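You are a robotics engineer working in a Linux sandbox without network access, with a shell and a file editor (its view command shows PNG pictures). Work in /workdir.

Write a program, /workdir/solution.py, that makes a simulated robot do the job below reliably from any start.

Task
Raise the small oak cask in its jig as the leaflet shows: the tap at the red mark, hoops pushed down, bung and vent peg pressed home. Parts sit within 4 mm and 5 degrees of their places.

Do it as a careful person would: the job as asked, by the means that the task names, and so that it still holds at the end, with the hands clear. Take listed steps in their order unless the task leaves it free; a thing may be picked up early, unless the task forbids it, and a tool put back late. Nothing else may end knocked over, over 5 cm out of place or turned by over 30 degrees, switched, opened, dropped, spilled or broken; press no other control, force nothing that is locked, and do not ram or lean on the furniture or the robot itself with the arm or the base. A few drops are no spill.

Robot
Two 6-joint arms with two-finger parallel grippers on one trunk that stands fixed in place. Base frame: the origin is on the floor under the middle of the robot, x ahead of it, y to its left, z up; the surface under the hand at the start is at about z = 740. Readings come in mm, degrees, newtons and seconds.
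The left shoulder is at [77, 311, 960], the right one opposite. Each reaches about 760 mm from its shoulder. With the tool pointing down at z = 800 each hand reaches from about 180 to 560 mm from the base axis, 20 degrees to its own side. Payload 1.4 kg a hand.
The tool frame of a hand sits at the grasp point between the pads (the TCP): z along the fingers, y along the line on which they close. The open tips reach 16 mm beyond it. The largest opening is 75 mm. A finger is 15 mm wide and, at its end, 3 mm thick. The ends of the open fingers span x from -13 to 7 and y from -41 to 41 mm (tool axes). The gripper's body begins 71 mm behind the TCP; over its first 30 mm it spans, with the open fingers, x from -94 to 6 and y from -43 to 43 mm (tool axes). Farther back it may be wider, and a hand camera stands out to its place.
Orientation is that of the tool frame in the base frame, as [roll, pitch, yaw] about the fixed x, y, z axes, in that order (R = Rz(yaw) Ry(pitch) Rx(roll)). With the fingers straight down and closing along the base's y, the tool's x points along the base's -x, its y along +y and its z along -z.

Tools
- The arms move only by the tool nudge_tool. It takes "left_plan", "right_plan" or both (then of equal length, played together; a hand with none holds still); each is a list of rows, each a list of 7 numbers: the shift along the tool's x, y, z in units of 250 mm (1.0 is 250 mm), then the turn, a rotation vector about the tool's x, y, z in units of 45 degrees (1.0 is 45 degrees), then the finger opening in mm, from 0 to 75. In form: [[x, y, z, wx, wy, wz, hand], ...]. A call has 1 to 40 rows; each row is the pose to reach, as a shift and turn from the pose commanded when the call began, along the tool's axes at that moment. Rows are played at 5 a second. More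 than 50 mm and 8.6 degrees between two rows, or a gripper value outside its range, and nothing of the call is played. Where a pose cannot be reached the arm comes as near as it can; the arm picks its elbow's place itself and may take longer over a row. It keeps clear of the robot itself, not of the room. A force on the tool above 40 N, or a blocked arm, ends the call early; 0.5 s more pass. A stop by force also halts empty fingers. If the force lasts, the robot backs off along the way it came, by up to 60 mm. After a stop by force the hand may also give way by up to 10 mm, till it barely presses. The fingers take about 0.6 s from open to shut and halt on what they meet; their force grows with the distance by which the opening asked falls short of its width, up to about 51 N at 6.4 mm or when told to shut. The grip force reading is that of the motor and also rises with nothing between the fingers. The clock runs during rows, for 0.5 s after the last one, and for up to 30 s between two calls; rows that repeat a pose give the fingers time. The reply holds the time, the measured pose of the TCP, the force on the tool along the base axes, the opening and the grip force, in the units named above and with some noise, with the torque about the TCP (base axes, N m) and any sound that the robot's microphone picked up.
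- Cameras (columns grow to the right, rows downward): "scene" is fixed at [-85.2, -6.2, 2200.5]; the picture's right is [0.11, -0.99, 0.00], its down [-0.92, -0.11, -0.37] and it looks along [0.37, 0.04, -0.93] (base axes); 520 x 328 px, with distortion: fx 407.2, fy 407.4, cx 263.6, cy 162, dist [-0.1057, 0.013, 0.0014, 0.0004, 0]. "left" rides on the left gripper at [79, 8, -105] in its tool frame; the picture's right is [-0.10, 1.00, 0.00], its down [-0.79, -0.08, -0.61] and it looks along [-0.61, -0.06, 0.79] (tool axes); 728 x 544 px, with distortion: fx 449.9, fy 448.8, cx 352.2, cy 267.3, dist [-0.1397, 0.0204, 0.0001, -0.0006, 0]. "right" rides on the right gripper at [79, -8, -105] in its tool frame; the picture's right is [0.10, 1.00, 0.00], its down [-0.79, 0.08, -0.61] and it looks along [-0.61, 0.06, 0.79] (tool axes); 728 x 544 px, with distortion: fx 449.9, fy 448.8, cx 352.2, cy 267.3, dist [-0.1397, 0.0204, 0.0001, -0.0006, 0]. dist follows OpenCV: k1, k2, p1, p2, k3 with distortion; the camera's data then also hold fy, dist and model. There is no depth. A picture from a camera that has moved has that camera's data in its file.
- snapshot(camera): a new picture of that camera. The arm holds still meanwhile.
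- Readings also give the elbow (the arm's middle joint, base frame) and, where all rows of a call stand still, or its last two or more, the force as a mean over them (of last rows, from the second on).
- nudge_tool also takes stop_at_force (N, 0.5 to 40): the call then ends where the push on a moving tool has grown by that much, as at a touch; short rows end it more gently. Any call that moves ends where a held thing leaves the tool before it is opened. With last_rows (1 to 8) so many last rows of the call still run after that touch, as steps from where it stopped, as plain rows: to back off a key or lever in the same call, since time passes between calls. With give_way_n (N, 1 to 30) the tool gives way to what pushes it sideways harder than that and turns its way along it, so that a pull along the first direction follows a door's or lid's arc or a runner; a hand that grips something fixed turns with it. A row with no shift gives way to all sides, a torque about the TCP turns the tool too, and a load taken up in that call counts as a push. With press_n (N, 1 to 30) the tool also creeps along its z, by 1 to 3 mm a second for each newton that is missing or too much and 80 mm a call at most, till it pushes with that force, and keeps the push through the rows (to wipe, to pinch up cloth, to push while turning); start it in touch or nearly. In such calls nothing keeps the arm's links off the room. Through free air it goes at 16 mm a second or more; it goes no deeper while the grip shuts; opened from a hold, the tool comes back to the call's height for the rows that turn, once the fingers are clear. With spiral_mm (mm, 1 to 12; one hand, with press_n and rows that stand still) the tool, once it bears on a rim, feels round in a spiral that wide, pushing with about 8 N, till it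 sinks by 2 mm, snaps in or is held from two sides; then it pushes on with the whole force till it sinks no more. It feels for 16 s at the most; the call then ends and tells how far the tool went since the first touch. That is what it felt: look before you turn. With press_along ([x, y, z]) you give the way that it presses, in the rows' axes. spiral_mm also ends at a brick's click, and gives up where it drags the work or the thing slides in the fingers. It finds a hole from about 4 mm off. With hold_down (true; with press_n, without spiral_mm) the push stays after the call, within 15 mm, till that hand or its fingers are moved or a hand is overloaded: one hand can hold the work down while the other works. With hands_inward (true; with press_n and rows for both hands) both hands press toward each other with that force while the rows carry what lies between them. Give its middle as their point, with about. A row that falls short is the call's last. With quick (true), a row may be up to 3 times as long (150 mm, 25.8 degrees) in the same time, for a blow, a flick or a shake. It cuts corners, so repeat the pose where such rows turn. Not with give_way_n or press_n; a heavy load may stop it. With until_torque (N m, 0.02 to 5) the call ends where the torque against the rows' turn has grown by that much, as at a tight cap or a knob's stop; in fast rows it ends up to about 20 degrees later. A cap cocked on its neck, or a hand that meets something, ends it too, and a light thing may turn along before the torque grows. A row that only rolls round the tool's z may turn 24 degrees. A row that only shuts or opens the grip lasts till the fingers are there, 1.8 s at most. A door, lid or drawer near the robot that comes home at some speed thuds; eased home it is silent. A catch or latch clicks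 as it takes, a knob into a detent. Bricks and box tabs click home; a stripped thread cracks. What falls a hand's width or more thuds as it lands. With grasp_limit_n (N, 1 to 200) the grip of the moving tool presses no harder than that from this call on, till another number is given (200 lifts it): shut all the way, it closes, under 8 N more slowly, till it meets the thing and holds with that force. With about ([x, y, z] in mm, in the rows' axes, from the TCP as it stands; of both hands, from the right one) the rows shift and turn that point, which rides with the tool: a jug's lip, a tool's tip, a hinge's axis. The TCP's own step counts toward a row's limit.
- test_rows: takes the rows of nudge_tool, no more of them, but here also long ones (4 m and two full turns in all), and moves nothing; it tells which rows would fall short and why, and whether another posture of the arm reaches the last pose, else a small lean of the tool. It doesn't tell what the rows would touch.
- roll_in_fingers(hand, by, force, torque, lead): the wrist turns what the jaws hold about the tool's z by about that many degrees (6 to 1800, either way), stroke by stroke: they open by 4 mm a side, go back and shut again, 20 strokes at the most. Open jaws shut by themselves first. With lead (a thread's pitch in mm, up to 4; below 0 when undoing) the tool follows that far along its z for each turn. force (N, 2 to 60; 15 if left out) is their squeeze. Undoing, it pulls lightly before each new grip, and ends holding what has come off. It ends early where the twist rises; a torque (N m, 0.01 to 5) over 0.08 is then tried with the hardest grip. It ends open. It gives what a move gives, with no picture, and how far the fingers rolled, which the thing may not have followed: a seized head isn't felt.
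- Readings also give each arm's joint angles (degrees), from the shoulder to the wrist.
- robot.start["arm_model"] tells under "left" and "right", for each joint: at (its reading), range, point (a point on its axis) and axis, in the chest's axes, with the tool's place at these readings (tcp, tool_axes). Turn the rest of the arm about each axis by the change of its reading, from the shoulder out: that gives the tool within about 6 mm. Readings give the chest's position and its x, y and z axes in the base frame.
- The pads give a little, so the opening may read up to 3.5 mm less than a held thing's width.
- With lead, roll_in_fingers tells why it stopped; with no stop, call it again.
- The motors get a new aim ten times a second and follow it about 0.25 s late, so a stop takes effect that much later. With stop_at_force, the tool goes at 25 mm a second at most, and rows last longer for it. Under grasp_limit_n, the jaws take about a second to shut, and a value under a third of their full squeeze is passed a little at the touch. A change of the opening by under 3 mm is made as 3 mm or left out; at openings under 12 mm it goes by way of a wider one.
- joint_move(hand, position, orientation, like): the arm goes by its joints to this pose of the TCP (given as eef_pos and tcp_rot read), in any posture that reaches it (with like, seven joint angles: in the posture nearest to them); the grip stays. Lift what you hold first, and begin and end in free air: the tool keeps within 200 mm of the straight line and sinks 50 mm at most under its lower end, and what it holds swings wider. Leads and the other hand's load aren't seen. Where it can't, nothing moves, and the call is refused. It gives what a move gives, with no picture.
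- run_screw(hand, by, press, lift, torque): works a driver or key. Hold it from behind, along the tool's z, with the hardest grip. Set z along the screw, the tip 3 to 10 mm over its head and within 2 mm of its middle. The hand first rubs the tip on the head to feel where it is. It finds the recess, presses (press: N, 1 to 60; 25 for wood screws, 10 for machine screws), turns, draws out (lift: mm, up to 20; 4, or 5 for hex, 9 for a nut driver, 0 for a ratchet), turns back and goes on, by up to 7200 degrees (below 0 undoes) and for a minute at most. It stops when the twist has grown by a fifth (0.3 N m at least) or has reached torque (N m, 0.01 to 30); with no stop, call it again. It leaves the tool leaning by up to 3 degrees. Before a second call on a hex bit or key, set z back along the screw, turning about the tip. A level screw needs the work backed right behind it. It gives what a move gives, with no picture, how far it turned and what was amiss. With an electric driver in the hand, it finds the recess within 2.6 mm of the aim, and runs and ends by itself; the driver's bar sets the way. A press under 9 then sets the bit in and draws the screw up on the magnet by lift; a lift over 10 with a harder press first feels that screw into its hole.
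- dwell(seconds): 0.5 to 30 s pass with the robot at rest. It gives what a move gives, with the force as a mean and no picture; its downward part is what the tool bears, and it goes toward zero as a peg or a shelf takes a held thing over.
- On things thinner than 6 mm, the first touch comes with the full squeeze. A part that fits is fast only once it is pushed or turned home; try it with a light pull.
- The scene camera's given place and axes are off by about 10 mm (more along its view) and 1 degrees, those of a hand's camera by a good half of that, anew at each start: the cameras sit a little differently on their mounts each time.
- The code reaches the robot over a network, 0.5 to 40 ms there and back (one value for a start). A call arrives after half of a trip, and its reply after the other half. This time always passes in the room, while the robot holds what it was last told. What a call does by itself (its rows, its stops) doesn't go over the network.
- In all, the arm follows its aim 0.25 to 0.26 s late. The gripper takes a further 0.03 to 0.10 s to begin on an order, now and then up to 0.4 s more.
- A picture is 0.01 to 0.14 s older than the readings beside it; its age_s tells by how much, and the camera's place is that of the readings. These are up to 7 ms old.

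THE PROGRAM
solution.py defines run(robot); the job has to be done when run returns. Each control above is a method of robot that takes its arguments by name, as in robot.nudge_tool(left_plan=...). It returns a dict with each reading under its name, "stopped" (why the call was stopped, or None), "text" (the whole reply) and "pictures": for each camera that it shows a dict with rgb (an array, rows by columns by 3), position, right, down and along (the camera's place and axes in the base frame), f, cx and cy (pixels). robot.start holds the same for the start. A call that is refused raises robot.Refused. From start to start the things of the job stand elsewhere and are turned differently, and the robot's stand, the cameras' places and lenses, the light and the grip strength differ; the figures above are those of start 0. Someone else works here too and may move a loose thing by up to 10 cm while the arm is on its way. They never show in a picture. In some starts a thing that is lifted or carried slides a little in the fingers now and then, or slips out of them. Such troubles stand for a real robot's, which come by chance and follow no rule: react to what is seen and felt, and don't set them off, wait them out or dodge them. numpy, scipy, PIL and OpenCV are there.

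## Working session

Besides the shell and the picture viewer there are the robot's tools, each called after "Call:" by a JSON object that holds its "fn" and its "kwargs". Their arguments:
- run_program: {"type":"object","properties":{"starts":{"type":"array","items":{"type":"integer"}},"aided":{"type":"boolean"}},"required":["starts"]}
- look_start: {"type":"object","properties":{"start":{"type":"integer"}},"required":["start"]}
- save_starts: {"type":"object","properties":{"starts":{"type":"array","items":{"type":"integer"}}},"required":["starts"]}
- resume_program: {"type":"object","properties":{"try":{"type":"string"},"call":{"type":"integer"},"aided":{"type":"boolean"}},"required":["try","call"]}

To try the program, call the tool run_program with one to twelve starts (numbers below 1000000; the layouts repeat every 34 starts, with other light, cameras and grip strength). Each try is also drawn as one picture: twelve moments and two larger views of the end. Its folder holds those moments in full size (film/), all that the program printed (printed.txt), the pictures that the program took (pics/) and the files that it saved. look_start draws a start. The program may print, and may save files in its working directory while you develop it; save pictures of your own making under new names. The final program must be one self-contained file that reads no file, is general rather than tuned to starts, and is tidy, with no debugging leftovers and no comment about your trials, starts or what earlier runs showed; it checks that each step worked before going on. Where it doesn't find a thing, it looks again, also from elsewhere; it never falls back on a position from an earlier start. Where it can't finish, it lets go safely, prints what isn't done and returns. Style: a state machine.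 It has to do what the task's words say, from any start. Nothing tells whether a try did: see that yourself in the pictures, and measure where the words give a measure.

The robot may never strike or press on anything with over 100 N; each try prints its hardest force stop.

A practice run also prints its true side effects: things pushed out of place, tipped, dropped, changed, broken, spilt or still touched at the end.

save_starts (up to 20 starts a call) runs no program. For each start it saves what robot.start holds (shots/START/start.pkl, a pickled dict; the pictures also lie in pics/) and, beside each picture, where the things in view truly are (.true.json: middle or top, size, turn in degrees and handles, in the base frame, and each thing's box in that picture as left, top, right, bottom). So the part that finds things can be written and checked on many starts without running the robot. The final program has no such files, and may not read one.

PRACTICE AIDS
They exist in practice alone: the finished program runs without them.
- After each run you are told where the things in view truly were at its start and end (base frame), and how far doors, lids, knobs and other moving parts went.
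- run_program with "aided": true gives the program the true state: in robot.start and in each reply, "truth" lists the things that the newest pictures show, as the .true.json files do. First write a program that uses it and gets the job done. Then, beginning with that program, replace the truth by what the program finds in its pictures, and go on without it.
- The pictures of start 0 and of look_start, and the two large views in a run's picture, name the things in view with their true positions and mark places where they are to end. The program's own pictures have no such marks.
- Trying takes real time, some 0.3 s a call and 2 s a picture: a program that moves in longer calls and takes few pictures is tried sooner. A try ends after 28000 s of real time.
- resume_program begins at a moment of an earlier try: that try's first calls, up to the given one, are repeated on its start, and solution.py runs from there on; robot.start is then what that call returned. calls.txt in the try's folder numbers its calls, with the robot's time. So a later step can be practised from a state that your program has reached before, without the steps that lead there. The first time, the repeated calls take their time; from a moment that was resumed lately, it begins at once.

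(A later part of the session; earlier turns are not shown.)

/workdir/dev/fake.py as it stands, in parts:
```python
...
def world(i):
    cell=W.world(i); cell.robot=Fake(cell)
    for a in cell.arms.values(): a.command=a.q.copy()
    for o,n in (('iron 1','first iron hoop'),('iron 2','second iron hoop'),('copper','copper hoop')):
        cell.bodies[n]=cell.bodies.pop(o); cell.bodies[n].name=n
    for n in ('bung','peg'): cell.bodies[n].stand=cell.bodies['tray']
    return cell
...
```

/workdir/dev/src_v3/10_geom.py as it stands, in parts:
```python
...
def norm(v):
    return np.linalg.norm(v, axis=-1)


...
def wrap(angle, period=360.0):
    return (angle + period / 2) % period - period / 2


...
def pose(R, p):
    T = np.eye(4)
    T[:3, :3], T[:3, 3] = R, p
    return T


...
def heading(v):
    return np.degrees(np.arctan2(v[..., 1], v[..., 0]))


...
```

```bash
cd /workdir/dev; cat src/85_steps.py src/87_top.py; echo ------; cat exp6.py; echo ------; cat exp18.py; echo -----; cat top.py; echo ----; cat dbg.py
```

```text
# ---------------------------------------------------------------- putting parts in place

def lay_in_jig(cell, arm, pinch, targets):
    """Sets the held hoop or bottom down in the jig."""
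    body, anchors = arm.held, footing(cell)
    target = bring(cell, arm, pinch, targets)
    for _ in range(3):
        for height, doubt in ((17, 2.5), (12, 1.0)):
            sight_held(cell, arm, [arm], anchors, doubt)
            steer(arm, raised(target, height), within=height / 12)
        bear(arm, raised(target, -1), -2.5 * UP, fade=6, tremor=1.8)
        if offset(target, body)[2] < 3:
            break
        arm.ease(raised(arm.tool(), 17))
    let_go(arm, pinch)
    body.pose, body.stand = target, cell.bodies["jig"]
    if not locate(cell, [cell.look(arm)], anchors, body, [1, 1, 0.3, 0.3, 0.3, 1.5 * (body.shape is BOTTOM)]):
        raise Lost(body, f"the {body.name} is not seen in the jig")
    error = untwist(inv(target) @ body.pose)
    if norm(error[:3]) > 3.5 or norm(error[3:]) > 4.5:
        raise Lost(body, f"the {body.name} does not lie as it should")
    body.pose = target @ twist(error * [1, 1, 0, 0, 0, 1] * (body.shape is BOTTOM))


def feel_for_groove(arm, seat, tip, free_side):
    """Puts the held stave's foot on the hoop, slides it inward until it drops, and lets it down along the hoop.

    Returns where the foot has got to, in the seat's frame.
    """
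    def foot():
        return offset(seat, arm.held, FOOT)

    def push(x, y, z, outward, down, fade=2):
        bear(arm, seat @ shift(x, y * free_side, z) @ tip, [outward, 0, -down], FOOT, fade)

    push(6, 0, 19, 0, 1.2)
    for side, inward, down in ((0, 0.5, 1.6), (1.5, 0.9, 1.6), (1.5, 0.3, 3), (3.5, 1.4, 1.6), (3, 0.3, 3), (-2, 1.4, 2), (-1.5, 0.3, 4)):
        if foot()[2] > 17.5 and foot()[0] > -8:
            push(0, side, 19.5, -inward, down)
    for side, outward, down in ((0, 0.1, 1), (1.5, 0.6, 2.5), (-1.5, -0.3, 4), (0, 0, 7)):
        before = np.inf
        while (down == 1 or foot()[2] > 2.8) and foot()[0] < 3.5 + 20 * (down == 1) and foot()[2] < min(18.5, before - 1.5):
            before = foot()[2]
            push(0.3, side, max(before - 4, 0), outward, down, 1)
    return foot()


def stand_in_slot(cell, arm, pinch, slot):
    """Sets the held stave in a slot, while the other arm watches."""
    stave, other, jig, anchors = arm.held, cell.other(arm), cell.bodies["jig"], footing(cell)
    seat, way = jig.pose @ SLOTS[slot], way_in(cell, slot)
    stations = seat @ shift(*np.array([way * [1.5, 1.5, 1], way, [6, 0, 27], [0, 0, 0]]).T)
    planned, room = arm.calibration.solve(stations @ within_reach(arm, stations[1:], FOOT) @ inv(arm.grip))
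    first = 0 if room[0] > 8 and arm.gaps(planned[:1], skip=[other])[0] > 6 else 1
    go(cell, arm, planned[first])
    marks = np.r_[apply(stave.pose, [(62, y, z) for y in (-17, 17) for z in (0, 5, 60, 135)]),
                  apply(seat, [(66, y, 22) for y in (-25, 0, 25)]), apply(jig.pose, ring(100, 14, 4, 45))]
    eyes = [other] * watch(cell, other, marks, [stave], planned[first:], 1.5 * arm.tool()[:3, 1]) + [arm]
    sight_held(cell, arm, eyes, anchors, 1.3)
    aim = seat
    for attempt in range(5):
        tip = within_reach(arm, stations[2:], FOOT)
        for x in (15, 6, 6, 6)[way[0] < 12 or attempt > 0:]:
            steer(arm, aim @ shift(x, 0, 27) @ tip, FOOT, 1.8, 2)
            sight_held(cell, arm, eyes[:1], anchors, 0.6)
            if (np.abs(offset(aim, stave, FOOT)[:2] - [6, 0]) < [3, 2]).all():
                break
        foot = feel_for_groove(arm, aim, tip, (np.sign(way[1]) or 1) * (-1) ** (attempt // 2))
        if foot[2] < 3.5:
            break
        arm.ease(np.array([raised(stave.pose, 29 - foot[2]), aim @ shift(8, 0, 29) @ tip]) @ inv(arm.grip), fade=0)
        aim = aim @ shift(-6 if foot[2] < 11 and foot[0] > 2 else 4 if foot[0] < -6 else 0, 0, 0)
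    else:
        arm.ease(stations[1] @ tip @ inv(arm.grip), fade=0)
        raise Trouble(f"the {stave.name} has not gone into the groove")
    if abs(foot[1]) > 1.5:
        bear(arm, aim @ shift(0, -0.5 * foot[1], foot[2]) @ tip, [0, 0, -0.9], FOOT, 4)
    let_go(arm, pinch)
    stave.pose, stave.stand = seat, jig
    view = cell.look(eyes[0])
    if not locate(cell, [view], anchors, stave, STANDING, shift(*FOOT)) and expect(view, stave, cell.scene(view)).firm.sum() > 25:
        raise Lost(stave, f"the {stave.name} does not stand in its slot")


# ---------------------------------------------------------------- the top of the cask

RIM = 165.0
SEATS = {"copper hoop": 106.8, "second iron hoop": 145.0, "head": 153.0, "bung": 161.0, "peg": 176.0}
FINGERTIP = np.array([(x, y, 15.8) for x in (-3.9, 6.3) for y in (-1.6, 1.6)])


def leaning(cell, slots, angles):
    return cell.bodies["jig"].pose @ SLOTS[slots] @ shift(*FOOT) @ turn(1, angles) @ shift(*-FOOT)


def view_cask(cell, height, elevation):
    """A picture of the cask round some height above the jig, by the arm that can take it; aligned with the jig."""
    jig = cell.bodies["jig"]
    marks = apply(jig.pose, np.r_[ring(75, height, 12), ring(110, 14, 4, 45)])
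    for arm in sorted(cell.arms.values(), key=lambda arm: norm(arm.tool()[:2, 3] - jig.pose[:2, 3])):
        if not arm.held and watch(cell, arm, marks, elevation=elevation):
            return align(cell, cell.look(arm), footing(cell), marks[:12].mean(0))
    raise Trouble("no camera can get a view of the cask")


def measure_leans(cell):
    """By how many degrees each stave leans outward, judged by the bright line of its rim; 0 where that does not show."""
    view, angles = view_cask(cell, RIM, (45, 85)), np.arange(-2, 8, 0.2)
    a, r = grid(np.radians(np.linspace(-13, 13, 7)), [58.8, 54.3, 63.8])
    rims = apply(leaning(cell, np.arange(10)[:, None], angles), np.c_[r * np.cos(a), r * np.sin(a), 150 + 0 * r])
    pixels, shown = view.shows(rims.reshape(-1, len(r), 3))
    light, shown = [each.reshape(10, len(angles), 7, 3) for each in (sample(view.light()[1], pixels).mean(-1), shown)]
    ridge = np.sort((light[..., 0] - light[..., 1:].max(-1)) * shown.all(-1), -1)[..., -4]
    leans = np.maximum(angles[ridge.argmax(1)], 0) * (ridge.max(1) > 0.2)
    for stave in cell.staves():
        stave.pose = leaning(cell, slot_of(cell, stave), leans[slot_of(cell, stave)])
    return leans


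def poke(cell, bodies, spot, way, force):
    """Brings the closed fingertips down to a spot and along a way, at whose end they push on some bodies."""
    toward, lean, roll = grid(np.arange(0, 360, 30), np.arange(5, 66, 10), np.arange(0, 360, 30))
    turns = turn(2, toward) @ turn(1, lean) @ turn(2, roll) @ DOWN
    tips = FINGERTIP[(apply(turns, FINGERTIP) @ (unit(way) - 0.3 * UP)).argmax(1)]
    tools = shift(*spot) @ turns @ shift(*-tips.T)
    costs = [rate(arm, tools, 0, 30) + rate(arm, raised(tools, way), 0, 0, bodies, 0.5) for arm in cell.arms.values()]
    costs = np.array(costs) + (lean / 35) ** 2 - 2 * turns[:, :3, 2] @ unit(way)
    if np.isinf(costs).all():
        raise Trouble(f"the fingertips cannot get at the {bodies[0].name}")
    which, best = np.unravel_index(costs.argmin(), costs.shape)
    arm, tool = cell.arms[HANDS[which]], tools[best]
    go(cell, arm, arm.calibration.solve(raised(tool, 30))[0], 0)
    align(cell, cell.look(arm), cell.group(bodies[0].stand), spot, 2.0)
    arm.settle(tool, 2.0, tips[best], 2)
    arm.ease(raised(tool, way), 3.0, force * unit(way), tips[best], 3, 1.6)
    PEEK(cell, arm)
    arm.ease(tool, 5.0, fade=0)
    arm.slide(raised(tool, 30))


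def push_stave(cell, slot, start, end, force):
    """Pushes the top of a stave along a radius of the cask."""
    stave = next(stave for stave in cell.staves() if slot_of(cell, stave) == slot)
    seat = cell.bodies["jig"].pose @ SLOTS[slot]
    poke(cell, [stave], apply(seat, [start, 0, 139]), (end - start) * seat[:3, 0], force)


def gather_staves(cell):
    """Gets the staves ready for the copper hoop, and returns how far the tap stave leans.

    The tap stave never stays upright by itself. Pushed right out, it draws the lower hoop against the staves
    across from it, which stands them up. Those at the sides are pushed in.
    """
    leans = measure_leans(cell)
    if leans[3:8].max() > 1.7:
        push_stave(cell, 0, 42, 66, 0.7)
        leans = measure_leans(cell)
    sides = [slot for slot in (2, 3, 7, 8) if leans[slot] > 2.4]
    for slot in sides:
        push_stave(cell, slot, 71 + 2.5 * leans[slot], 63, 0.2)
    return (measure_leans(cell) if sides else leans)[0]


def hover(cell, arm, pinch, targets, anchors):
    """Lines the held part up just above the best of its targets. Returns that target, and the arms that watch."""
    body, other = arm.held, cell.other(arm)
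    target = bring(cell, arm, pinch, targets)
    marks = apply(target, np.r_[ring(body.shape.half[0] + 2, 1, 8), ring(body.shape.half[0] + 2, 12, 8)])
    planned = [arm.q, arm.calibration.solve(raised(target, -10) @ inv(arm.grip))[0]]
    eyes = [other] * watch(cell, other, marks, [body], planned, arm.tool()[:3, 1], (25, 65)) + [arm]
    sight_held(cell, arm, eyes, anchors, 2.0)
    steer(arm, raised(target, 13), within=2.0, tries=2)
    if not sight_held(cell, arm, eyes, anchors, 0.8):
        raise Lost(body, f"the {body.name} is not seen in the fingers")
    return target, eyes


def work_in(arm, target, azimuth, steps):
    """Takes the held part through steps that shift and tip it toward an azimuth.

    A step gives the shift, the height, the tip that lowers that side, and the forces toward that side and down;
    without forces it goes through free air. Returns the height that the part has got to.
    """
    side = turn(2, azimuth - heading(target[:, 0]))
    for out, z, tip, *forces in steps:
        at = target @ side @ shift(out, 0, z) @ turn(1, tip) @ inv(side)
        if forces:
            bear(arm, at, forces[0] * side[:3, 0] - forces[1] * UP)
        else:
            steer(arm, at, within=max(z / 2, 2.5), tries=2)
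        PEEK(arm.cell, arm)
    return offset(target, arm.held)[2]


def hoop_heights(cell, view, hoop):
    """Heights above the jig of a hoop's lower edge along the side that faces a camera, where its colour shows."""
    jig, radius = cell.bodies["jig"].pose, hoop.shape.half[0]
    heights = SEATS[hoop.name] + np.arange(-12, 66 if hoop.shape is COPPER else 30, 0.5)
    a, z = grid(np.radians(heading(apply(inv(jig), view.pose[:3, 3])) + np.linspace(-48, 48, 25)), heights)
    pixels, shown = view.shows(apply(jig, np.c_[radius * np.cos(a), radius * np.sin(a), z]).reshape(25, -1, 3))
    contrast = (TONES[hoop.shape.tubes[0][4]] - TONES[KIND["oak"]]) * [0, 1, 1]
    metal = sample(view.light()[1], pixels) @ TO_TONES @ contrast / (contrast @ contrast)
    step = ndimage.convolve1d(metal, np.repeat([0.1, -0.1], 10), mode="nearest") * ndimage.minimum_filter1d(shown, 21)
    step = step.reshape(5, 5, -1).mean(1)
    return heights[step.argmax(1)], step.max(1)
------
def hoops(cell):
    a,b=cell.bodies['first iron hoop'],cell.bodies['second iron hoop']
    if a.pose[1,3]>b.pose[1,3]: a.pose,b.pose=b.pose,a.pose
def mark(tag,cell,robot): cell.note(robot.dwell(seconds=0.5)); ckpt(tag,cell,robot)
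@guarded
def run(robot):
    cell=DBG.cell=restore(robot)
    if cell is None:
        cell=DBG.cell=Cell(robot); survey(cell); hoops(cell); mark('surveyed',cell,robot)
    jig=cell.bodies['jig']
    for n,TG in (('first iron hoop',jig.pose@shift(0,0,15)@AROUND),('bottom',jig.pose@shift(0,0,29)@turn(2,[90,-90]))):
        b=cell.bodies[n]
        if b.stand is jig: continue
        for k in range(4):
            m=plan_move(cell,b,PINCHES[b.shape],TG)
            if m: break
            square_up(cell,plan_turn(cell,b,TG)); P('TURNED',ut(b.pose),truth('bottom'))
        pick(cell,m)
        if n=='bottom': sight_held(cell,m.arm,[m.arm],[],2.5)
        try: lay_in_jig(cell,m.arm,m.pinch,TG)
        except Lost as e: P('LOST',e,truth('bottom'),truth('hoop'))
        mark(n,cell,robot)
    while any(s.stand is not jig for s in cell.staves()):
        m=StavePlanner(cell).first_move(); P('MOVE',m.body.name,slot_of(cell,m.body),'->',m.slot,m.arm.hand,STAVE_PINCHES.index(m.pinch),'lean',np.degrees(np.arccos(-m.grasp[2,2])))
        for k in range(3):
            keep=m.body.pose.copy(),m.body.stand
            try: pick(cell,m); break
            except Lost as e:
                P('LOST',e,truth('stave',apply(keep[0],[62,0,75]))); m.body.pose,m.body.stand=keep; m.arm.set_opening(m.pinch.opening); m.arm.slide(raised(m.arm.tool(),25))
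                if k==2: raise
        for k in range(4):
            try: stand_in_slot(cell,m.arm,m.pinch,m.slot); break
            except Trouble as e:
                P('TROUBLE',e)
                if m.body.stand is jig: break
                if k==3 or m.arm.held is None: raise
        P('TRUTH',truth('stave',apply(m.body.pose,[62,0,75]))); mark('stave',cell,robot)
    for a in cell.arms.values(): cell.park(a)
    mark('all',cell,robot)
------
def show(arm,T,b): P('   st',offset(T,b),'F',arm.force,'lead',arm.command-arm.q,'mm',arm.kinematics.tool(arm.command)[:3,3]-arm.kinematics.tool(arm.q)[:3,3],'w',arm.width)
_PEEK=PEEK
def PEEK(c,a):
    if 'bung' in DBG.n: _PEEK(c,a)
def copper_down(cell):
    h,c=hoop_heights(cell,view_cask(cell,115,(15,40)),cell.bodies['copper hoop']); P('DOWN?',h,c,tr('copper'),tilts()); return np.median(h[c>0.3])<111
@guarded
def run(robot):
    cell=DBG.cell=restore(robot); cell.snapped=False; jig=cell.bodies['jig']; B=cell.bodies
    b=B['copper hoop']; DBG.n=('copper',); h=heading(jig.pose[:,0])+180
    if b.stand is not jig:
        lean=gather_staves(cell); mark('gathered',cell,robot)
        TG=jig.pose@shift(0,0,RIM)@AROUND
        m=plan_move(cell,b,PINCHES[COPPER],TG); pick(cell,m); arm=m.arm
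        T,eyes=hover(cell,arm,m.pinch,TG,footing(cell)); pass; P('grip at',heading(arm.tool()[:3,3]-T[:3,3])); mark('hover',cell,robot)
        st=max(2.55*lean,6)-1
        for k in range(3):
            z=work_in(arm,T,h,[(st,13,8),(st,1,8),(-3.5,0,8,0,0),(-3.5,-6,2.5,0,0.2),(-3.5,-15,0,0,0.3)])
            if z<-6.5:
                z=work_in(arm,T,h,[(-3,-21,-2,0,0.3),(-2,-27,-6,0,0.5)])
                sight_held(cell,arm,eyes[:1],footing(cell),1.0); z=apply(inv(T)@b.pose,ring(68,0,24))[:,2].min(); P('LOW',z)
                if z<-25: break
            work_in(arm,T,h,[(0,-8,0),(0,13,0)]); sight_held(cell,arm,eyes,footing(cell),1.0); st+=3
        else: return
        let_go(arm,m.pinch); pass
        for s in cell.staves(): s.pose=jig.pose@SLOTS[slot_of(cell,s)]
        b.stand=jig; b.pose=jig.pose@shift(0,0,SEATS[b.name]); ok=copper_down(cell); mark('copper',cell,robot)
        if not ok: return
    for name,z0,force in (('second iron hoop',165,0),('head',165,3)):
        b=B[name]; anchors=[x for x in cell.group(jig) if x.pose[2,3]>TABLE+100]+cell.staves()*(name in ('second iron hoop','head'))
        if b.stand is jig: continue
        TG=jig.pose@shift(0,0,z0)@AROUND; DBG.n=(name.split()[-1].replace('hoop','iron'),)
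        m=plan_move(cell,b,PINCHES[b.shape],TG); pick(cell,m); arm=m.arm; other=cell.other(arm)
        T,eyes=hover(cell,arm,m.pinch,TG,anchors); pass; mark('hover '+name,cell,robot)
        grip=heading(arm.tool()[:3,3]-T[:3,3]); base=heading(arm.kinematics.base-T[:3,3])
        for k in range(3):
            if b.shape is IRON: z=work_in(arm,T,grip+180+(0,60,-60)[k],[(5,13,5),(5,1.5,5),(0,-0.5,5,-0.6,0.1),(0,-4,1.5,-0.5,0.7),(0,-8,0,0,0.7)])
            elif b.shape is HEAD: z=work_in(arm,T,base+(0,120,-120)[k],[(-5,10,5),(-5,0,5,0,0.2),(0,-2,5,0.7,0.2),(0,-4,1.5,0.6,0.8),(0,-12,0,0,1.5)])
            else:
                steer(arm,raised(T,4)); sight_held(cell,arm,eyes,anchors,0.5); steer(arm,raised(T,3)); pass
                bear(arm,raised(T,-2),[0,0,-0.8]); pass
                for r in (3,6):
                    if offset(T,b)[2]<-4: break
                    stir(arm,raised(T,-2),r,0.8); P('stir',offset(T,b)); pass
                bear(arm,raised(T,-3),[0,0,-5]); pass; z=offset(T,b)[2]
            if z<-4.5: break
            work_in(arm,T,0,[(0,13,0)]); sight_held(cell,arm,eyes,anchors,0.8)
        else: P('NOT IN'); return
        for f in (3,10,16,22,28):
            if f<=force: bear(arm,raised(T,-12),[0,0,-f]); P(arm.force); pass
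        if force: bear(arm,raised(T,-12),[0,0,-0.5])
        let_go(arm,m.pinch); v=cell.look(eyes[0]); P(tr(*DBG.n),tilts())
        b.pose=raised(T,SEATS[name]-z0); b.stand=jig
        P(locate(cell,[v,cell.look(arm)],anchors,b,[1,1,2,1,1,0.01])); b.pose=raised(T,SEATS[name]-z0); mark(name,cell,robot)
    B['head'].pose=jig.pose@shift(0,0,153)
    for name,z0 in (('bung',174),('peg',189)):
        b=B[name]; anchors=[x for x in cell.group(jig) if x.pose[2,3]>TABLE+100]
        if b.stand is jig: continue
        TG=jig.pose@shift(0,0,z0)@AROUND; DBG.n=('bung','peg')
        m=plan_move(cell,b,PINCHES[b.shape],TG); pick(cell,m); arm=m.arm; other=cell.other(arm)
        T,eyes=hover(cell,arm,m.pinch,TG,anchors); PEEK(cell,arm); mark('hover '+name,cell,robot)
        for k in range(4):
            steer(arm,raised(T,5)); sight_held(cell,arm,eyes,anchors,0.5); steer(arm,raised(T,4)); PEEK(cell,arm)
            bear(arm,raised(T,-2),[0,0,-0.8]); PEEK(cell,arm)
            for r in (2.5,5):
                if offset(T,b)[2]<-2.5: break
                stir(arm,raised(T,-2),r,0.8); P('stir',offset(T,b)); PEEK(cell,arm)
            bear(arm,raised(T,-3),[0,0,-4]); PEEK(cell,arm); z=offset(T,b)[2]
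            if z<-4: break
            work_in(arm,T,0,[(0,13,0)]); sight_held(cell,arm,eyes,anchors,0.8)
        else: P('NOT IN'); return
        arm.shut(m.pinch.width); cell.snapped=False
        for f in (14,22,32):
            arm.thrust(raised(T,-11)@inv(arm.grip),-f*UP,apply(arm.grip,[0,0,0])); show(arm,T,b); PEEK(cell,arm)
            if cell.snapped: break
        bear(arm,raised(T,-13),[0,0,-0.5],fade=4); show(arm,T,b); PEEK(cell,arm)
        let_go(arm,m.pinch); v=cell.look(eyes[0]); P(tr(*DBG.n),tilts())
        b.pose=raised(T,SEATS[name]-z0); b.stand=jig
        P(locate(cell,[v,cell.look(arm)],anchors,b,[1,1,2,1,1,0.01])); b.pose=raised(T,SEATS[name]-z0); mark(name,cell,robot)
-----
def mark(tag,cell,robot): cell.note(robot.dwell(seconds=0.5)); ckpt(tag,cell,robot)
def tr(*n):
    return ' '.join('%s%s/%s'%(t['name'].split()[0],tuple(int(x) for x in t['centre']),t['tilt']) for t in DBG.truth if any(k in t['name'] for k in n) and norm(np.subtract(t['centre'][:2],DBG.cell.bodies['jig'].pose[:2,3]))<120 and t['centre'][2]>800)
def tilts():
    d={int(round(((t['yaw']+90)%360)/36))%10:t['tilt'] for t in DBG.truth if 'stave' in t['name']}
    return ''.join(str(int(d[k])) if k in d else '?' for k in range(10))
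def stir(arm,target,radius,down,turns=1.0,phase=0):
    a=np.arange(0,360*turns+1,30); r=np.interp(a,[0,60,a[-1]-120,a[-1]],[0.3,1,1,0])*radius; a=a+phase
    arm.ease(target@shift(r*np.cos(np.radians(a)),r*np.sin(np.radians(a)),0)@inv(arm.grip),4.0,-down*UP,apply(arm.grip,[0,0,0]),2,1.5)
DBG.n=('',)
def PEEK(cell,arm,eye=None):
    o=cell.other(arm); eye=eye or (o if arm.held and norm(o.tool()[:2,3]-cell.bodies['jig'].pose[:2,3])<330 else arm)
    cell.robot.snapshot(camera=eye.hand); P('   TRUE',tr(*DBG.n),tilts())
_wrap('measure_leans',lambda r,*a:P('  leans',r,tilts()))
_wrap('push_stave',lambda r,cell,*a:P('  pushed',*a))
----
# ---- practice only
import pickle as _pk, time as _tm, sys as _sys, traceback as _tb
np.set_printoptions(precision=1,suppress=True,linewidth=200)
DBG=SimpleNamespace(snaps=0,calls=0,fits=[],truth={},t0=_tm.time(),clock=0,log=[])
SHAPES={k:v for k,v in list(globals().items()) if isinstance(v,Shape)}
_LOG=open('log.txt','w')
def P(*a):
    print('[%d %ds %ds]'%(DBG.calls,DBG.clock,_tm.process_time()),*[('%.2f'%x if isinstance(x,(float,np.floating)) else x) for x in a],file=_LOG,flush=True)
class Rec:
    def __init__(s,r): s._r=r; s.start=r.start; s.Refused=r.Refused; [p.__setitem__('id','000_'+c) for c,p in (r.start.get('pictures') or {}).items()]; DBG.truth=r.start.get('truth',[])
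    def __getattr__(s,n):
        f=getattr(s._r,n)
        def g(**k):
            r=f(**k); DBG.calls+=1; DBG.clock=r.get('clock',DBG.clock)
            for c,p in (r.get('pictures') or {}).items(): p['id']='%03d_%s'%(DBG.calls,c); p['k']=DBG.snaps; DBG.snaps+=1
            if r.get('truth'): DBG.truth=r['truth']
            if r.get('stopped') or any(w in r['text'] for w in ('short','heard')): P('REPLY',n,r.get('stopped'),[l for l in r['text'].split('\n') if not l.startswith(('left','right','chest','clock','stop'))])
            if 'clock' in r and 'left_eef_pos' in r: DBG.last=r
            return r
        return g
_vinit=View.__init__
def _vi(s,picture,at,hand=None):
    _vinit(s,picture,at,hand); s.meta={k:v for k,v in picture.items() if k!='rgb'}
View.__init__=_vi
def _sh(sh):
    for k,v in SHAPES.items():
        if v is sh: return k
    return ('raw',sh.planes,sh.kinds,sh.tubes,sh.edges,sh.corners)
_fit=fit
def fit(views,bodies,scene,loose,coarse=()):
    ids={}; B=[]
    def ref(b):
        if b not in ids: ids[b]=len(B); B.append([b,b.pose.copy()])
        return ids[b]
    rec=dict(call=DBG.calls,by=_sys._getframe(1).f_code.co_name,views=[(v.meta,v.pose.copy(),v.hand,[ref(b) for b in scene(v)]) for v in views],bodies=[ref(b) for b in bodies])
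    key=lambda t:('v',views.index(t)) if isinstance(t,View) else ('b',ref(t))
    rec['loose']=[([key(t) for t in l.seats if not isinstance(t,View) or t in views],l.sigma,l.frame,l in coarse) for l in loose]
    r=_fit(views,bodies,scene,loose,coarse)
    rec['B']=[(b.name,_sh(b.shape),p,b.pose.copy()) for b,p in B]; rec['after']=[v.pose.copy() for v in views]; rec['res']=[vars(r[b]) for b in bodies]
    DBG.fits.append(rec)
    if rec['by'] not in QUIET: P(' fit#%d'%(len(DBG.fits)-1),rec['by'],[v.meta['id'] for v in views][:3],' '.join('%s %.2f/%.2f/%d'%(b.name,r[b].share,r[b].faint,r[b].count) for b in bodies if r[b].count),*[l.state*l.sigma for l in loose[:4]])
    return r
QUIET={'sight_fingers','sight_jig','refine'}
def guarded(f):
    def run(robot):
        try: f(Rec(robot))
        except BaseException as e: _tb.print_exc(file=_LOG); _LOG.flush(); print('CRASH',repr(e))
        _pk.dump((DBG.fits,DBG.log,DBG.snaps),open('fits.pkl','wb'))
    return run
import io as _io, glob as _gl
def _glob_ids():
    G={k:v for k,v in globals().items() if isinstance(v,(Shape,Pinch,type)) and not k.startswith('_') and getattr(v,'__module__',None)==Shape.__module__}
    G.update({'PIN%d'%i:p for i,p in enumerate(PINCHES.values())}); return G
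def ckpt(tag,obj,robot):
    G={id(v):k for k,v in _glob_ids().items()}
    class K(_pk.Pickler):
        def persistent_id(s,o): return 'ROBOT' if o is robot else G.get(id(o))
    f=_io.BytesIO(); K(f).dump(obj)
    key=(round(DBG.last['clock'],1),tuple(np.round(DBG.last['left_eef_pos'],1)),tuple(np.round(DBG.last['right_eef_pos'],1)))
    _pk.dump((key,DBG.calls,f.getvalue()),open('ckpt_%04d.pkl'%DBG.calls,'wb')); P('CKPT',tag)
def restore(robot):
    st=robot.start
    if not st.get('clock'): return None
    G=_glob_ids(); best=None
    for f in _gl.glob('/workdir/runs/*/ckpt_*.pkl'):
        key,calls,data=_pk.load(open(f,'rb')); d=abs(key[0]-st['clock'])/20+norm(np.subtract(key[1],st['left_eef_pos']))+norm(np.subtract(key[2],st['right_eef_pos']))
        if best is None or d<best[0]: best=(d,f,calls,data)
    class U(_pk.Unpickler):
        def persistent_load(s,k): return robot if k=='ROBOT' else G[k]
    DBG.calls=best[2]; DBG.last=st; P('RESUME',best[1],best[0]); return U(_io.BytesIO(best[3])).load()
def truth(name,near=None):
    T=[t for t in DBG.truth if name in t['name']]
    return T if near is None else min(T,key=lambda t:norm(np.subtract(t['centre'],near)),default=None)
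def ut(T): return untwist(T)

def _wrap(name,after):
    f=globals()[name]
    def g(*a,**k):
        r=f(*a,**k); after(r,*a,**k); return r
    globals()[name]=g
_off=offset
def _rel(b):
    c=DBG.cell; J=c.bodies['jig'].pose
    if b.shape in (STAVE,TAP_STAVE):
        k=int(norm(apply(J@SLOTS,[FOOT])[:,0]-apply(b.pose,FOOT)).argmin()); return k,_off(J@SLOTS[k],b,FOOT),ut(inv(J@SLOTS[k])@b.pose)[3:]
    T=inv(J)@b.pose; return T[:3,3],np.degrees(T[:2,2]),round(float(heading(T[:,0])),1)
_wrap('bear',lambda r,arm,target,force,point=(0,0,0),*a,**k: P('  bear',np.array(force,float),'->',*_rel(arm.held),'w',arm.width))
_wrap('steer',lambda r,arm,target,point=(0,0,0),*a,**k: P('  steer',_off(target,arm.held,point)))
_wrap('locate',lambda r,cell,views,anchors,body,*a,**k: P('  locate',body.name,r,*(_rel(body) if norm(body.pose[:2,3]-cell.bodies['jig'].pose[:2,3])<60 else ())))
_wrap('reach_for',lambda r,cell,m: P('  reached',m.body.name,m.arm.hand,'lean %d'%np.degrees(np.arccos(-m.grasp[2,2])).round(),'skew %d'%untwist(m.grasp@inv(m.hold))[5].round(),'err',apply(m.arm.tool(),[0,0,12])-apply(m.body.pose@m.grasp,[0,0,12])))
_wrap('pick',lambda r,cell,m: P('  picked',m.body.name,m.arm.hand,'w',m.arm.width,'q',m.arm.q))
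_wrap('watch',lambda r,cell,arm,points,*a,**k: P('  watch from',(arm.tool()@arm.calibration.mount())[:3,3]-points.mean(0)))
_ease=Arm.ease
def _e(s,T,step=4.0,force=None,point=(0,0,0),fade=8,tremor=1.8):
    q0=s.q.copy(); _ease(s,T,step,force,point,fade,tremor)
    DBG.log.append(('ease',DBG.calls,s.hand,q0,s.solve(np.reshape(T,(-1,4,4))[-1])[0],s.q.copy(),s.command.copy(),s.held and s.held.name,force,fade,tremor,s.sag.copy(),s.force.copy()))
Arm.ease=_e
_play=Arm.play
def _p(s,Q):
    A=np.r_[[s.q],Q]; lead=s.lead(Q[-1]).copy(); _play(s,Q); DBG.log.append(('play',s.hand,A[-4:],s.q.copy(),lead,s.held and s.held.name))
Arm.play=_p
```

```bash
cd /workdir/dev; cat t15.py; echo ----; cat fake.py; echo ----; cat world.py; echo ----; cat core.py; echo ----; cat build.py; echo ---; cat lg.sh; ls; ls ../shots | wc -l
```

```text
from fake import *
for i in map(int,sys.argv[1:]):
    cell=world(i); B=cell.bodies; jig=B['jig']; jig.pose=on_table(490 if jig.pose[0,3]<525 else 540 if jig.pose[0,3]<570 else 590,90); J=jig.pose; B['first iron hoop'].pose=J@shift(0,0,15); B['first iron hoop'].stand=jig; out=[]
    b=B['bottom']; TG=J@shift(0,0,29)@turn(2,[90,-90]); t=time.time()
    for k in range(3):
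        m=plan_move(cell,b,PINCHES[BOTTOM],TG)
        if m: out.append('pick %d (%.1f)'%(np.degrees(np.arccos(-m.grasp[2,2])).round(),m.cost)); break
        m=plan_turn(cell,b,TG)
        if not m: out.append('NONE'); break
        out.append('turn lean %d skew %d (%.1f)'%(np.degrees(np.arccos(-m.grasp[2,2])).round(),untwist(m.grasp@inv(m.hold))[5].round(),m.cost)); square_up(cell,m)
    print(i,J[0,3],out,round(time.time()-t,1),flush=True)
----
"""dry run: a robot that follows its commands exactly; no pictures"""
import world as W, core, sys, numpy as np, time
from core import *
G=core.__dict__
class Fake:
    def __init__(s,cell): s.cell=cell; s.clock=0; s.start=cell.robot.start
def send(self,commands,opening=None,**o):
    if opening is not None: self.opening=float(np.clip(opening,0,75))
    self.command=np.array(commands[-1]); self.q=self.command-self.sag; self.cell.robot.clock+=0.5+0.2*len(commands)
    self.width=self.opening if self.opening>1 else getattr(self,'expect',0); self.carry()
Arm.shut=lambda s,w,o=0:s.send([s.command]*5,o)
Arm.send=send; Arm.deflection=lambda s,f,p,q:np.zeros(6)
from collections import defaultdict
def look(cell,arm): cell.robot.clock+=1.2
Cell.look=look
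G['locate']=lambda *a,**k:True
_bear=G['bear']
G['bear']=lambda arm,t,f,*a,**k:_bear(arm,raised(t,-3*(f[0]<0)),f,*a,**k)
_pick=G['pick']
def pick(cell,m): m.arm.expect=m.pinch.width; _pick(cell,m)
G['pick']=pick
def world(i):
    cell=W.world(i); cell.robot=Fake(cell)
    for a in cell.arms.values(): a.command=a.q.copy()
    for o,n in (('iron 1','first iron hoop'),('iron 2','second iron hoop'),('copper','copper hoop')):
        cell.bodies[n]=cell.bodies.pop(o); cell.bodies[n].name=n
    for n in ('bung','peg'): cell.bodies[n].stand=cell.bodies['tray']
    return cell
if __name__=='__main__':
  for i in map(int,sys.argv[1:]):
    cell=world(i); jig=cell.bodies['jig']; B=cell.bodies; t=time.time(); out=[]
    B['first iron hoop'].pose=jig.pose@shift(0,0,15); B['bottom'].pose=jig.pose@shift(0,0,29)@turn(2,90); B['bottom'].stand=B['first iron hoop'].stand=jig
    try:
        while any(s.stand is not jig for s in cell.staves()):
            m=StavePlanner(cell).first_move(); out.append('%s%s%d>%d'%(m.arm.hand[0],'fst'[STAVE_PINCHES.index(m.pinch)],np.degrees(np.arccos(-m.grasp[2,2])).round(),m.slot))
            pick(cell,m); stand_in_slot(cell,m.arm,m.pinch,m.slot)
    except Trouble as e: out.append('FAIL '+str(e))
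    print(i,' '.join(out),round(cell.robot.clock),round(time.time()-t),flush=True)
----
from core import *
from lay import layout
JIGS=pickle.load(open('/workdir/dev/jigs.pkl','rb'))
def world(i):
    T=layout(i); cell=Cell(SimpleNamespace(start=pickle.load(open(f'/workdir/shots/{i}/start.pkl','rb'))))
    g=lambda n:[t for t in T if t['name']==n]
    j=JIGS[i][:2] if i not in (3,12) else (485,85)
    cell.add('jig',JIG,on_table(*j)); cell.fences.remove(cell.unseen)
    for k,t in enumerate(sorted(g('iron hoop'),key=lambda t:t['centre'][1])): cell.add('iron %d'%(k+1),IRON,on_table(*t['centre'][:2]))
    for n,m,s in (('copper','copper hoop',COPPER),('bottom','cask bottom',BOTTOM),('head','cask head',HEAD)):
        t=g(m)[0]; cell.add(n,s,on_table(*t['centre'][:2],t['yaw']))
    t=g('rubber bung')[0]; tr=cell.add('tray',TRAY,on_table(*t['centre'][:2],t['yaw']+90,7)@inv(TRAY_SEATS['bung']))
    cell.add('bung',BUNG,tr.pose@TRAY_SEATS['bung']); cell.add('peg',PEG,tr.pose@TRAY_SEATS['peg'])
    L=[t for t in g('oak stave') if t['centre'][1]>150]; R=[t for t in g('oak stave') if t['centre'][1]<150]
    for n,S in (('rack 1',R),('rack 2',L)):
        yaw=S[0]['yaw']; c=np.mean([t['centre'][:2] for t in S],0)
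        at=on_table(*c,yaw)@shift(-26*(5-len(S)),-1,0); cell.add(n,RACK,at)
        for k in range(5): cell.add(f'{n} stave {k}',TAP_STAVE if (n,k)==('rack 1',0) else STAVE,at@SOCKETS[k]).stand=cell.bodies[n]
    cell.leaflet.pose=on_table(max(740,j[0]+250),0)@turn(1,12); cell.leaflet.shape=Shape().box(0,200,j[1]-230,j[1]+200,-20,330,'unknown',False)
    for a in cell.arms.values(): a.q=np.array([18.0*(1 if a.hand=='left' else -1),-25,112,55,0,0])
    return cell
def lean(G): return np.degrees(np.arctan2(-G[2,0]*-1,-G[2,2]))
if __name__=='__main__':
  for i in range(34):
    cell=world(i); J=cell.bodies['jig'].pose; B=cell.bodies; out=[]; t=time.time()
    def go(n,targets):
        m=plan_move(cell,B[n],PINCHES[B[n].shape],targets)
        out.append('%s:%s'%(n,'--' if m is None else '%s%d(%.1f)'%(m.arm.hand[0],lean(m.grasp).round(),m.cost))); B[n].pose=targets[0]
    go('iron 1',J@shift(0,0,14)@AROUND); go('bottom',J@shift(0,0,28)@turn(2,[90,-90]))
    for k,s in enumerate(cell.staves()): s.pose=J@shift(0,0,14)@turn(2,36*k)
    go('copper',J@shift(0,0,162)@AROUND); B['copper'].pose=J@shift(0,0,104)
    go('iron 2',J@shift(0,0,160)@AROUND); B['iron 2'].pose=J@shift(0,0,144)
    go('head',J@shift(0,0,155)@AROUND); go('bung',J@shift(0,0,163)@AROUND); go('peg',J@shift(0,0,178)@AROUND)
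    print(i,' '.join(out),round(time.time()-t,1))
----
"""dev: load the source parts into this namespace"""
import glob as _g, os as _o, pickle, sys, time
for _f in sorted(_g.glob('/workdir/dev/src/*.py')):
    if not _o.path.basename(_f).startswith('99'): exec(compile(open(_f).read(),_f,'exec'))
np.set_printoptions(precision=2,suppress=True,linewidth=220)
sys.path.insert(0,'/workdir/dev')
from sheet import sheet, gam
def overlay(view,bodies,scene,scale=1,crop=None,g=0.7,meas=True):
    im=gam(view.rgb[:,:,::-1],g); im=cv2.resize(im,None,fx=scale,fy=scale,interpolation=cv2.INTER_CUBIC); P=[]
    for b in bodies:
        e=expect(view,b,scene)
        if len(e.points)<2: continue
        measure(e,5); w=shares(e.offset,e.strength,1.2).sum(1); P.append(e.pixels)
        for p,ww,f in zip(e.pixels,w,e.firm):
            c=((0,255,0) if f else (255,200,0)) if ww>0.5 else ((255,0,255) if f else (0,0,255))
            cv2.circle(im,tuple((((p+0.5)*scale-0.5)*16).round().astype(int)),int(12*max(1,scale/2)),c,-1,cv2.LINE_AA,4)
    if crop and P:
        c=(np.concatenate(P).min(0)+np.concatenate(P).max(0))/2*scale
        x0=int(np.clip(c[0]-crop[0]/2,0,max(0,im.shape[1]-crop[0]))); y0=int(np.clip(c[1]-crop[1]/2,0,max(0,im.shape[0]-crop[1])))
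        im=im[y0:y0+crop[1],x0:x0+crop[0]]
    return im
----
import glob,sys,os
parts=[f for f in sorted(glob.glob('/workdir/dev/src/*.py'))]
s=''.join(open(f).read() for f in parts)
for x in sys.argv[1:]: s+='\n\n'+open('/workdir/dev/'+x).read()
compile(s,'solution.py','exec'); open('/workdir/solution.py','w').write(s); print(len(s.splitlines()),'lines')
---
#!/bin/bash
# lg.sh run from to : compact log between call numbers
awk -v a=$2 -v b=$3 '{n=substr($1,2)+0; if(n>=a&&n<=b)print}' /workdir/runs/$1/log.txt | grep -v -E "${4:- fit#|CKPT}" | sed -E 's/^\[([0-9]+) [0-9]+s [0-9]+s\] +/\1 /; s/(first|second) rack stave [0-9]/st/g; s/ +/ /g; s/\[ /[/g; s/ \]/]/g' | cut -c1-${5:-150}
ba1.py
ba2.py
ba3.py
ba4.py
bafinger.py
build.py
ck.py
core.py
dbg.py
dims.py
edge0.py
errm.py
errm2.py
exp1.py
exp10.py
exp11.py
exp12.py
exp13.py
exp14.py
exp15.py
exp16.py
exp17.py
exp18.py
exp2.py
exp3.py
exp4.py
exp5.py
exp6.py
exp7.py
exp8.py
exp9.py
f1.py
f2.py
f3.py
fake.py
jigs.pkl
lay.py
lg.sh
lib0.py
off.py
shapes0.py
sheet.py
show.py
src
src_v1
src_v2
src_v3
surv.py
t1.py
t10.py
t11.py
t12.py
t13.py
t14.py
t15.py
t16.py
t17.py
t18.py
t19.py
t2.py
t20.py
t21.py
t22.py
t3.py
t4.py
t5.py
t6.py
t7.py
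t8.py
t9.py
tc1.pkl
tc2.pkl
tc3.pkl
top.py
vis0.py
world.py
34
```

```bash
cd /workdir/dev; sed -i 's/^Arm.shut=lambda s,w,o=0:s.send(\[s.command\]\*5,o)/Arm.shut=lambda s,w,o=0,squeeze=200:s.send([s.command]*5,o)\nG["PEEK"]=lambda *a:None/' fake.py; python t15.py 4 6 8 18 20 21 27; python - <<'E'
from fake import *
for i in range(34):
    c=world(i); B=c.bodies
    print(i,'jig',B['jig'].pose[:2,3].round(),*['%s(%d,%d)'%(n.split()[0][:4],*B[n].pose[:2,3]) for n in ('first iron hoop','second iron hoop','copper hoop','bottom','head','tray','rack 1','rack 2')],'byaw %d'%wrap(heading(B['bottom'].pose[:,0])-heading(B['bottom'].pose[:3,3]-c.arms['right'].kinematics.base),180),'d %d'%norm((B['bottom'].pose[:3,3]-c.arms['right'].kinematics.base)[:2]))
print(c.arms['right'].kinematics.base)
E
```

```text
4 540.0 ['NONE'] 0.0
6 540.0 ['NONE'] 0.0
8 590.0 ['NONE'] 0.0
18 540.0 ['NONE'] 0.0
20 540.0 ['NONE'] 0.0
21 540.0 ['NONE'] 0.0
27 540.0 ['NONE'] 0.0
0 jig [506.  95.] firs(601,271) seco(625,475) copp(702,-276) bott(641,84) head(581,-72) tray(526,-410) rack(345,-106) rack(415,404) byaw 63 d 696
1 jig [484.  92.] firs(588,255) seco(714,426) copp(682,-282) bott(657,61) head(658,-85) tray(511,-416) rack(393,-213) rack(444,344) byaw 77 d 697
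2 jig [534.  90.] firs(606,277) seco(588,530) copp(606,-267) bott(705,111) head(649,-74) tray(463,-404) rack(443,-179) rack(419,320) byaw 59 d 764
3 jig [485.  85.] firs(628,291) seco(638,482) copp(638,-269) bott(654,70) head(626,-105) tray(623,-422) rack(381,-220) rack(385,413) byaw 62 d 699
4 jig [527. 135.] firs(668,310) seco(571,543) copp(648,-214) bott(711,91) head(578,-63) tray(452,-381) rack(454,-155) rack(413,405) byaw 63 d 759
5 jig [479.  65.] firs(634,276) seco(646,491) copp(649,-265) bott(655,110) head(567,-63) tray(403,-403) rack(380,-192) rack(416,406) byaw 54 d 722
6 jig [540.  88.] firs(671,297) seco(647,472) copp(761,-291) bott(687,49) head(680,-96) tray(544,-423) rack(418,-147) rack(395,346) byaw 60 d 717
7 jig [460.  95.] firs(594,295) seco(680,494) copp(678,-308) bott(639,74) head(604,-117) tray(495,-416) rack(361,-201) rack(430,325) byaw 42 d 689
8 jig [593.  77.] firs(691,303) seco(773,503) copp(748,-306) bott(742,24) head(724,-130) tray(481,-417) rack(456,-214) rack(470,339) byaw 65 d 755
9 jig [508.  82.] firs(616,297) seco(633,496) copp(716,-269) bott(640,76) head(638,-88) tray(594,-421) rack(463,-220) rack(428,362) byaw 76 d 691
10 jig [473. 126.] firs(619,292) seco(632,511) copp(712,-281) bott(637,83) head(583,-98) tray(417,-441) rack(422,-201) rack(414,325) byaw 60 d 692
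11 jig [484.  68.] firs(634,236) seco(738,435) copp(678,-292) bott(653,78) head(607,-106) tray(432,-433) rack(427,-217) rack(430,414) byaw 53 d 703
12 jig [485.  85.] firs(623,254) seco(566,528) copp(658,-305) bott(634,43) head(571,-90) tray(373,-411) rack(408,-208) rack(387,415) byaw 61 d 668
13 jig [480.  84.] firs(629,256) seco(597,479) copp(611,-272) bott(638,22) head(620,-110) tray(411,-309) rack(363,-105) rack(359,383) byaw 55 d 661
14 jig [523.  59.] firs(635,286) seco(690,451) copp(575,-271) bott(646,72) head(592,-75) tray(380,-424) rack(388,-157) rack(438,386) byaw 56 d 694
15 jig [544.  56.] firs(674,265) seco(666,477) copp(738,-290) bott(687,94) head(615,-78) tray(469,-371) rack(413,-165) rack(415,328) byaw 71 d 740
16 jig [488. 124.] firs(629,244) seco(739,440) copp(656,-313) bott(649,58) head(642,-104) tray(371,-374) rack(410,-149) rack(426,337) byaw 59 d 689
17 jig [536. 158.] firs(630,367) seco(686,549) copp(734,-255) bott(695,138) head(572,-70) tray(496,-299) rack(402,-63) rack(404,419) byaw 47 d 771
18 jig [546.  65.] firs(590,255) seco(603,499) copp(708,-285) bott(701,63) head(646,-89) tray(544,-442) rack(404,-171) rack(392,389) byaw 59 d 736
19 jig [484.  98.] firs(656,314) seco(620,465) copp(707,-283) bott(656,133) head(624,-84) tray(575,-435) rack(382,-193) rack(463,402) byaw 47 d 736
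20 jig [533.  66.] firs(686,316) seco(697,489) copp(694,-267) bott(691,66) head(660,-104) tray(599,-389) rack(396,-80) rack(489,330) byaw 49 d 729
21 jig [550. 167.] firs(641,329) seco(659,551) copp(655,-221) bott(704,79) head(617,-67) tray(451,-341) rack(430,-134) rack(443,379) byaw 49 d 747
22 jig [473.  74.] firs(634,287) seco(691,461) copp(693,-283) bott(640,120) head(592,-83) tray(476,-421) rack(369,-156) rack(421,418) byaw 45 d 716
23 jig [536.  92.] firs(612,267) seco(681,509) copp(744,-287) bott(686,88) head(693,-83) tray(487,-378) rack(468,-132) rack(441,341) byaw 72 d 736
24 jig [463.  96.] firs(640,295) seco(684,487) copp(666,-290) bott(655,82) head(595,-72) tray(492,-394) rack(380,-146) rack(481,375) byaw 52 d 707
25 jig [512.  72.] firs(625,264) seco(552,462) copp(637,-271) bott(657,30) head(620,-108) tray(499,-446) rack(442,-144) rack(386,342) byaw 58 d 682
26 jig [478. 106.] firs(642,281) seco(656,471) copp(577,-268) bott(635,125) head(554,-75) tray(389,-410) rack(372,-198) rack(434,363) byaw 48 d 714
27 jig [544. 125.] firs(657,291) seco(665,479) copp(747,-260) bott(694,46) head(681,-96) tray(556,-343) rack(432,-194) rack(465,313) byaw 56 d 722
28 jig [503. 119.] firs(601,322) seco(667,520) copp(667,-261) bott(644,140) head(627,-71) tray(389,-369) rack(359,-170) rack(423,370) byaw 55 d 731
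29 jig [500.  86.] firs(630,305) seco(680,467) copp(654,-304) bott(635,77) head(613,-107) tray(489,-409) rack(341,-199) rack(472,348) byaw 62 d 687
30 jig [509. 133.] firs(597,286) seco(641,471) copp(668,-284) bott(645,100) head(637,-122) tray(404,-399) rack(423,-157) rack(405,344) byaw 59 d 708
31 jig [503.  88.] firs(635,288) seco(649,465) copp(694,-296) bott(636,59) head(574,-117) tray(523,-341) rack(453,-159) rack(391,324) byaw 66 d 678
32 jig [479.  83.] firs(636,242) seco(677,435) copp(693,-272) bott(649,46) head(622,-98) tray(434,-370) rack(357,-153) rack(440,402) byaw 45 d 683
33 jig [497. 113.] firs(627,263) seco(687,437) copp(613,-275) bott(638,59) head(633,-120) tray(428,-383) rack(367,-153) rack(414,400) byaw 74 d 680
[  60.  -299.9  959.9]
```

Call:
{"fn": "look_start", "kwargs": {"start": 4}}

```text
clock: 0.0
left_eef_pos: [261.2, 465.0, 965.5]
left_tcp_rot: [179.9, -0.1, -179.8]
left_wrist_force: [0.4, 0.1, -1.1]
left_moment: [0.0, 0.02, -0.02]
left_width: 75.0
left_grasp_force: 0.0
left_joint angles: [-33.8, 5.2, 0.0, 102.4, 72.4, 90.2, -33.6]
left_elbow: [97.0, 323.9, 1223.0]
right_eef_pos: [264.2, -459.3, 1013.9]
right_tcp_rot: [-179.0, -0.3, 179.8]
right_wrist_force: [-0.3, -0.1, 0.0]
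right_moment: [-0.02, -0.01, -0.02]
right_width: 75.0
right_grasp_force: 0.0
right_joint angles: [-32.2, 5.1, 0.0, 91.6, 83.0, 91.0, -32.0]
right_elbow: [97.0, -322.9, 1223.1]
chest position: [0.2, 0.0, 959.9]
chest axes: [[1.0, 0.0, 0.0], [0.0, 1.0, 0.0], [0.0, 0.0, 1.0]]
pictures: runs/041_start4/pics/000_scene.png, runs/041_start4/pics/000_right.png, runs/041_start4/pics/000_left.png
```

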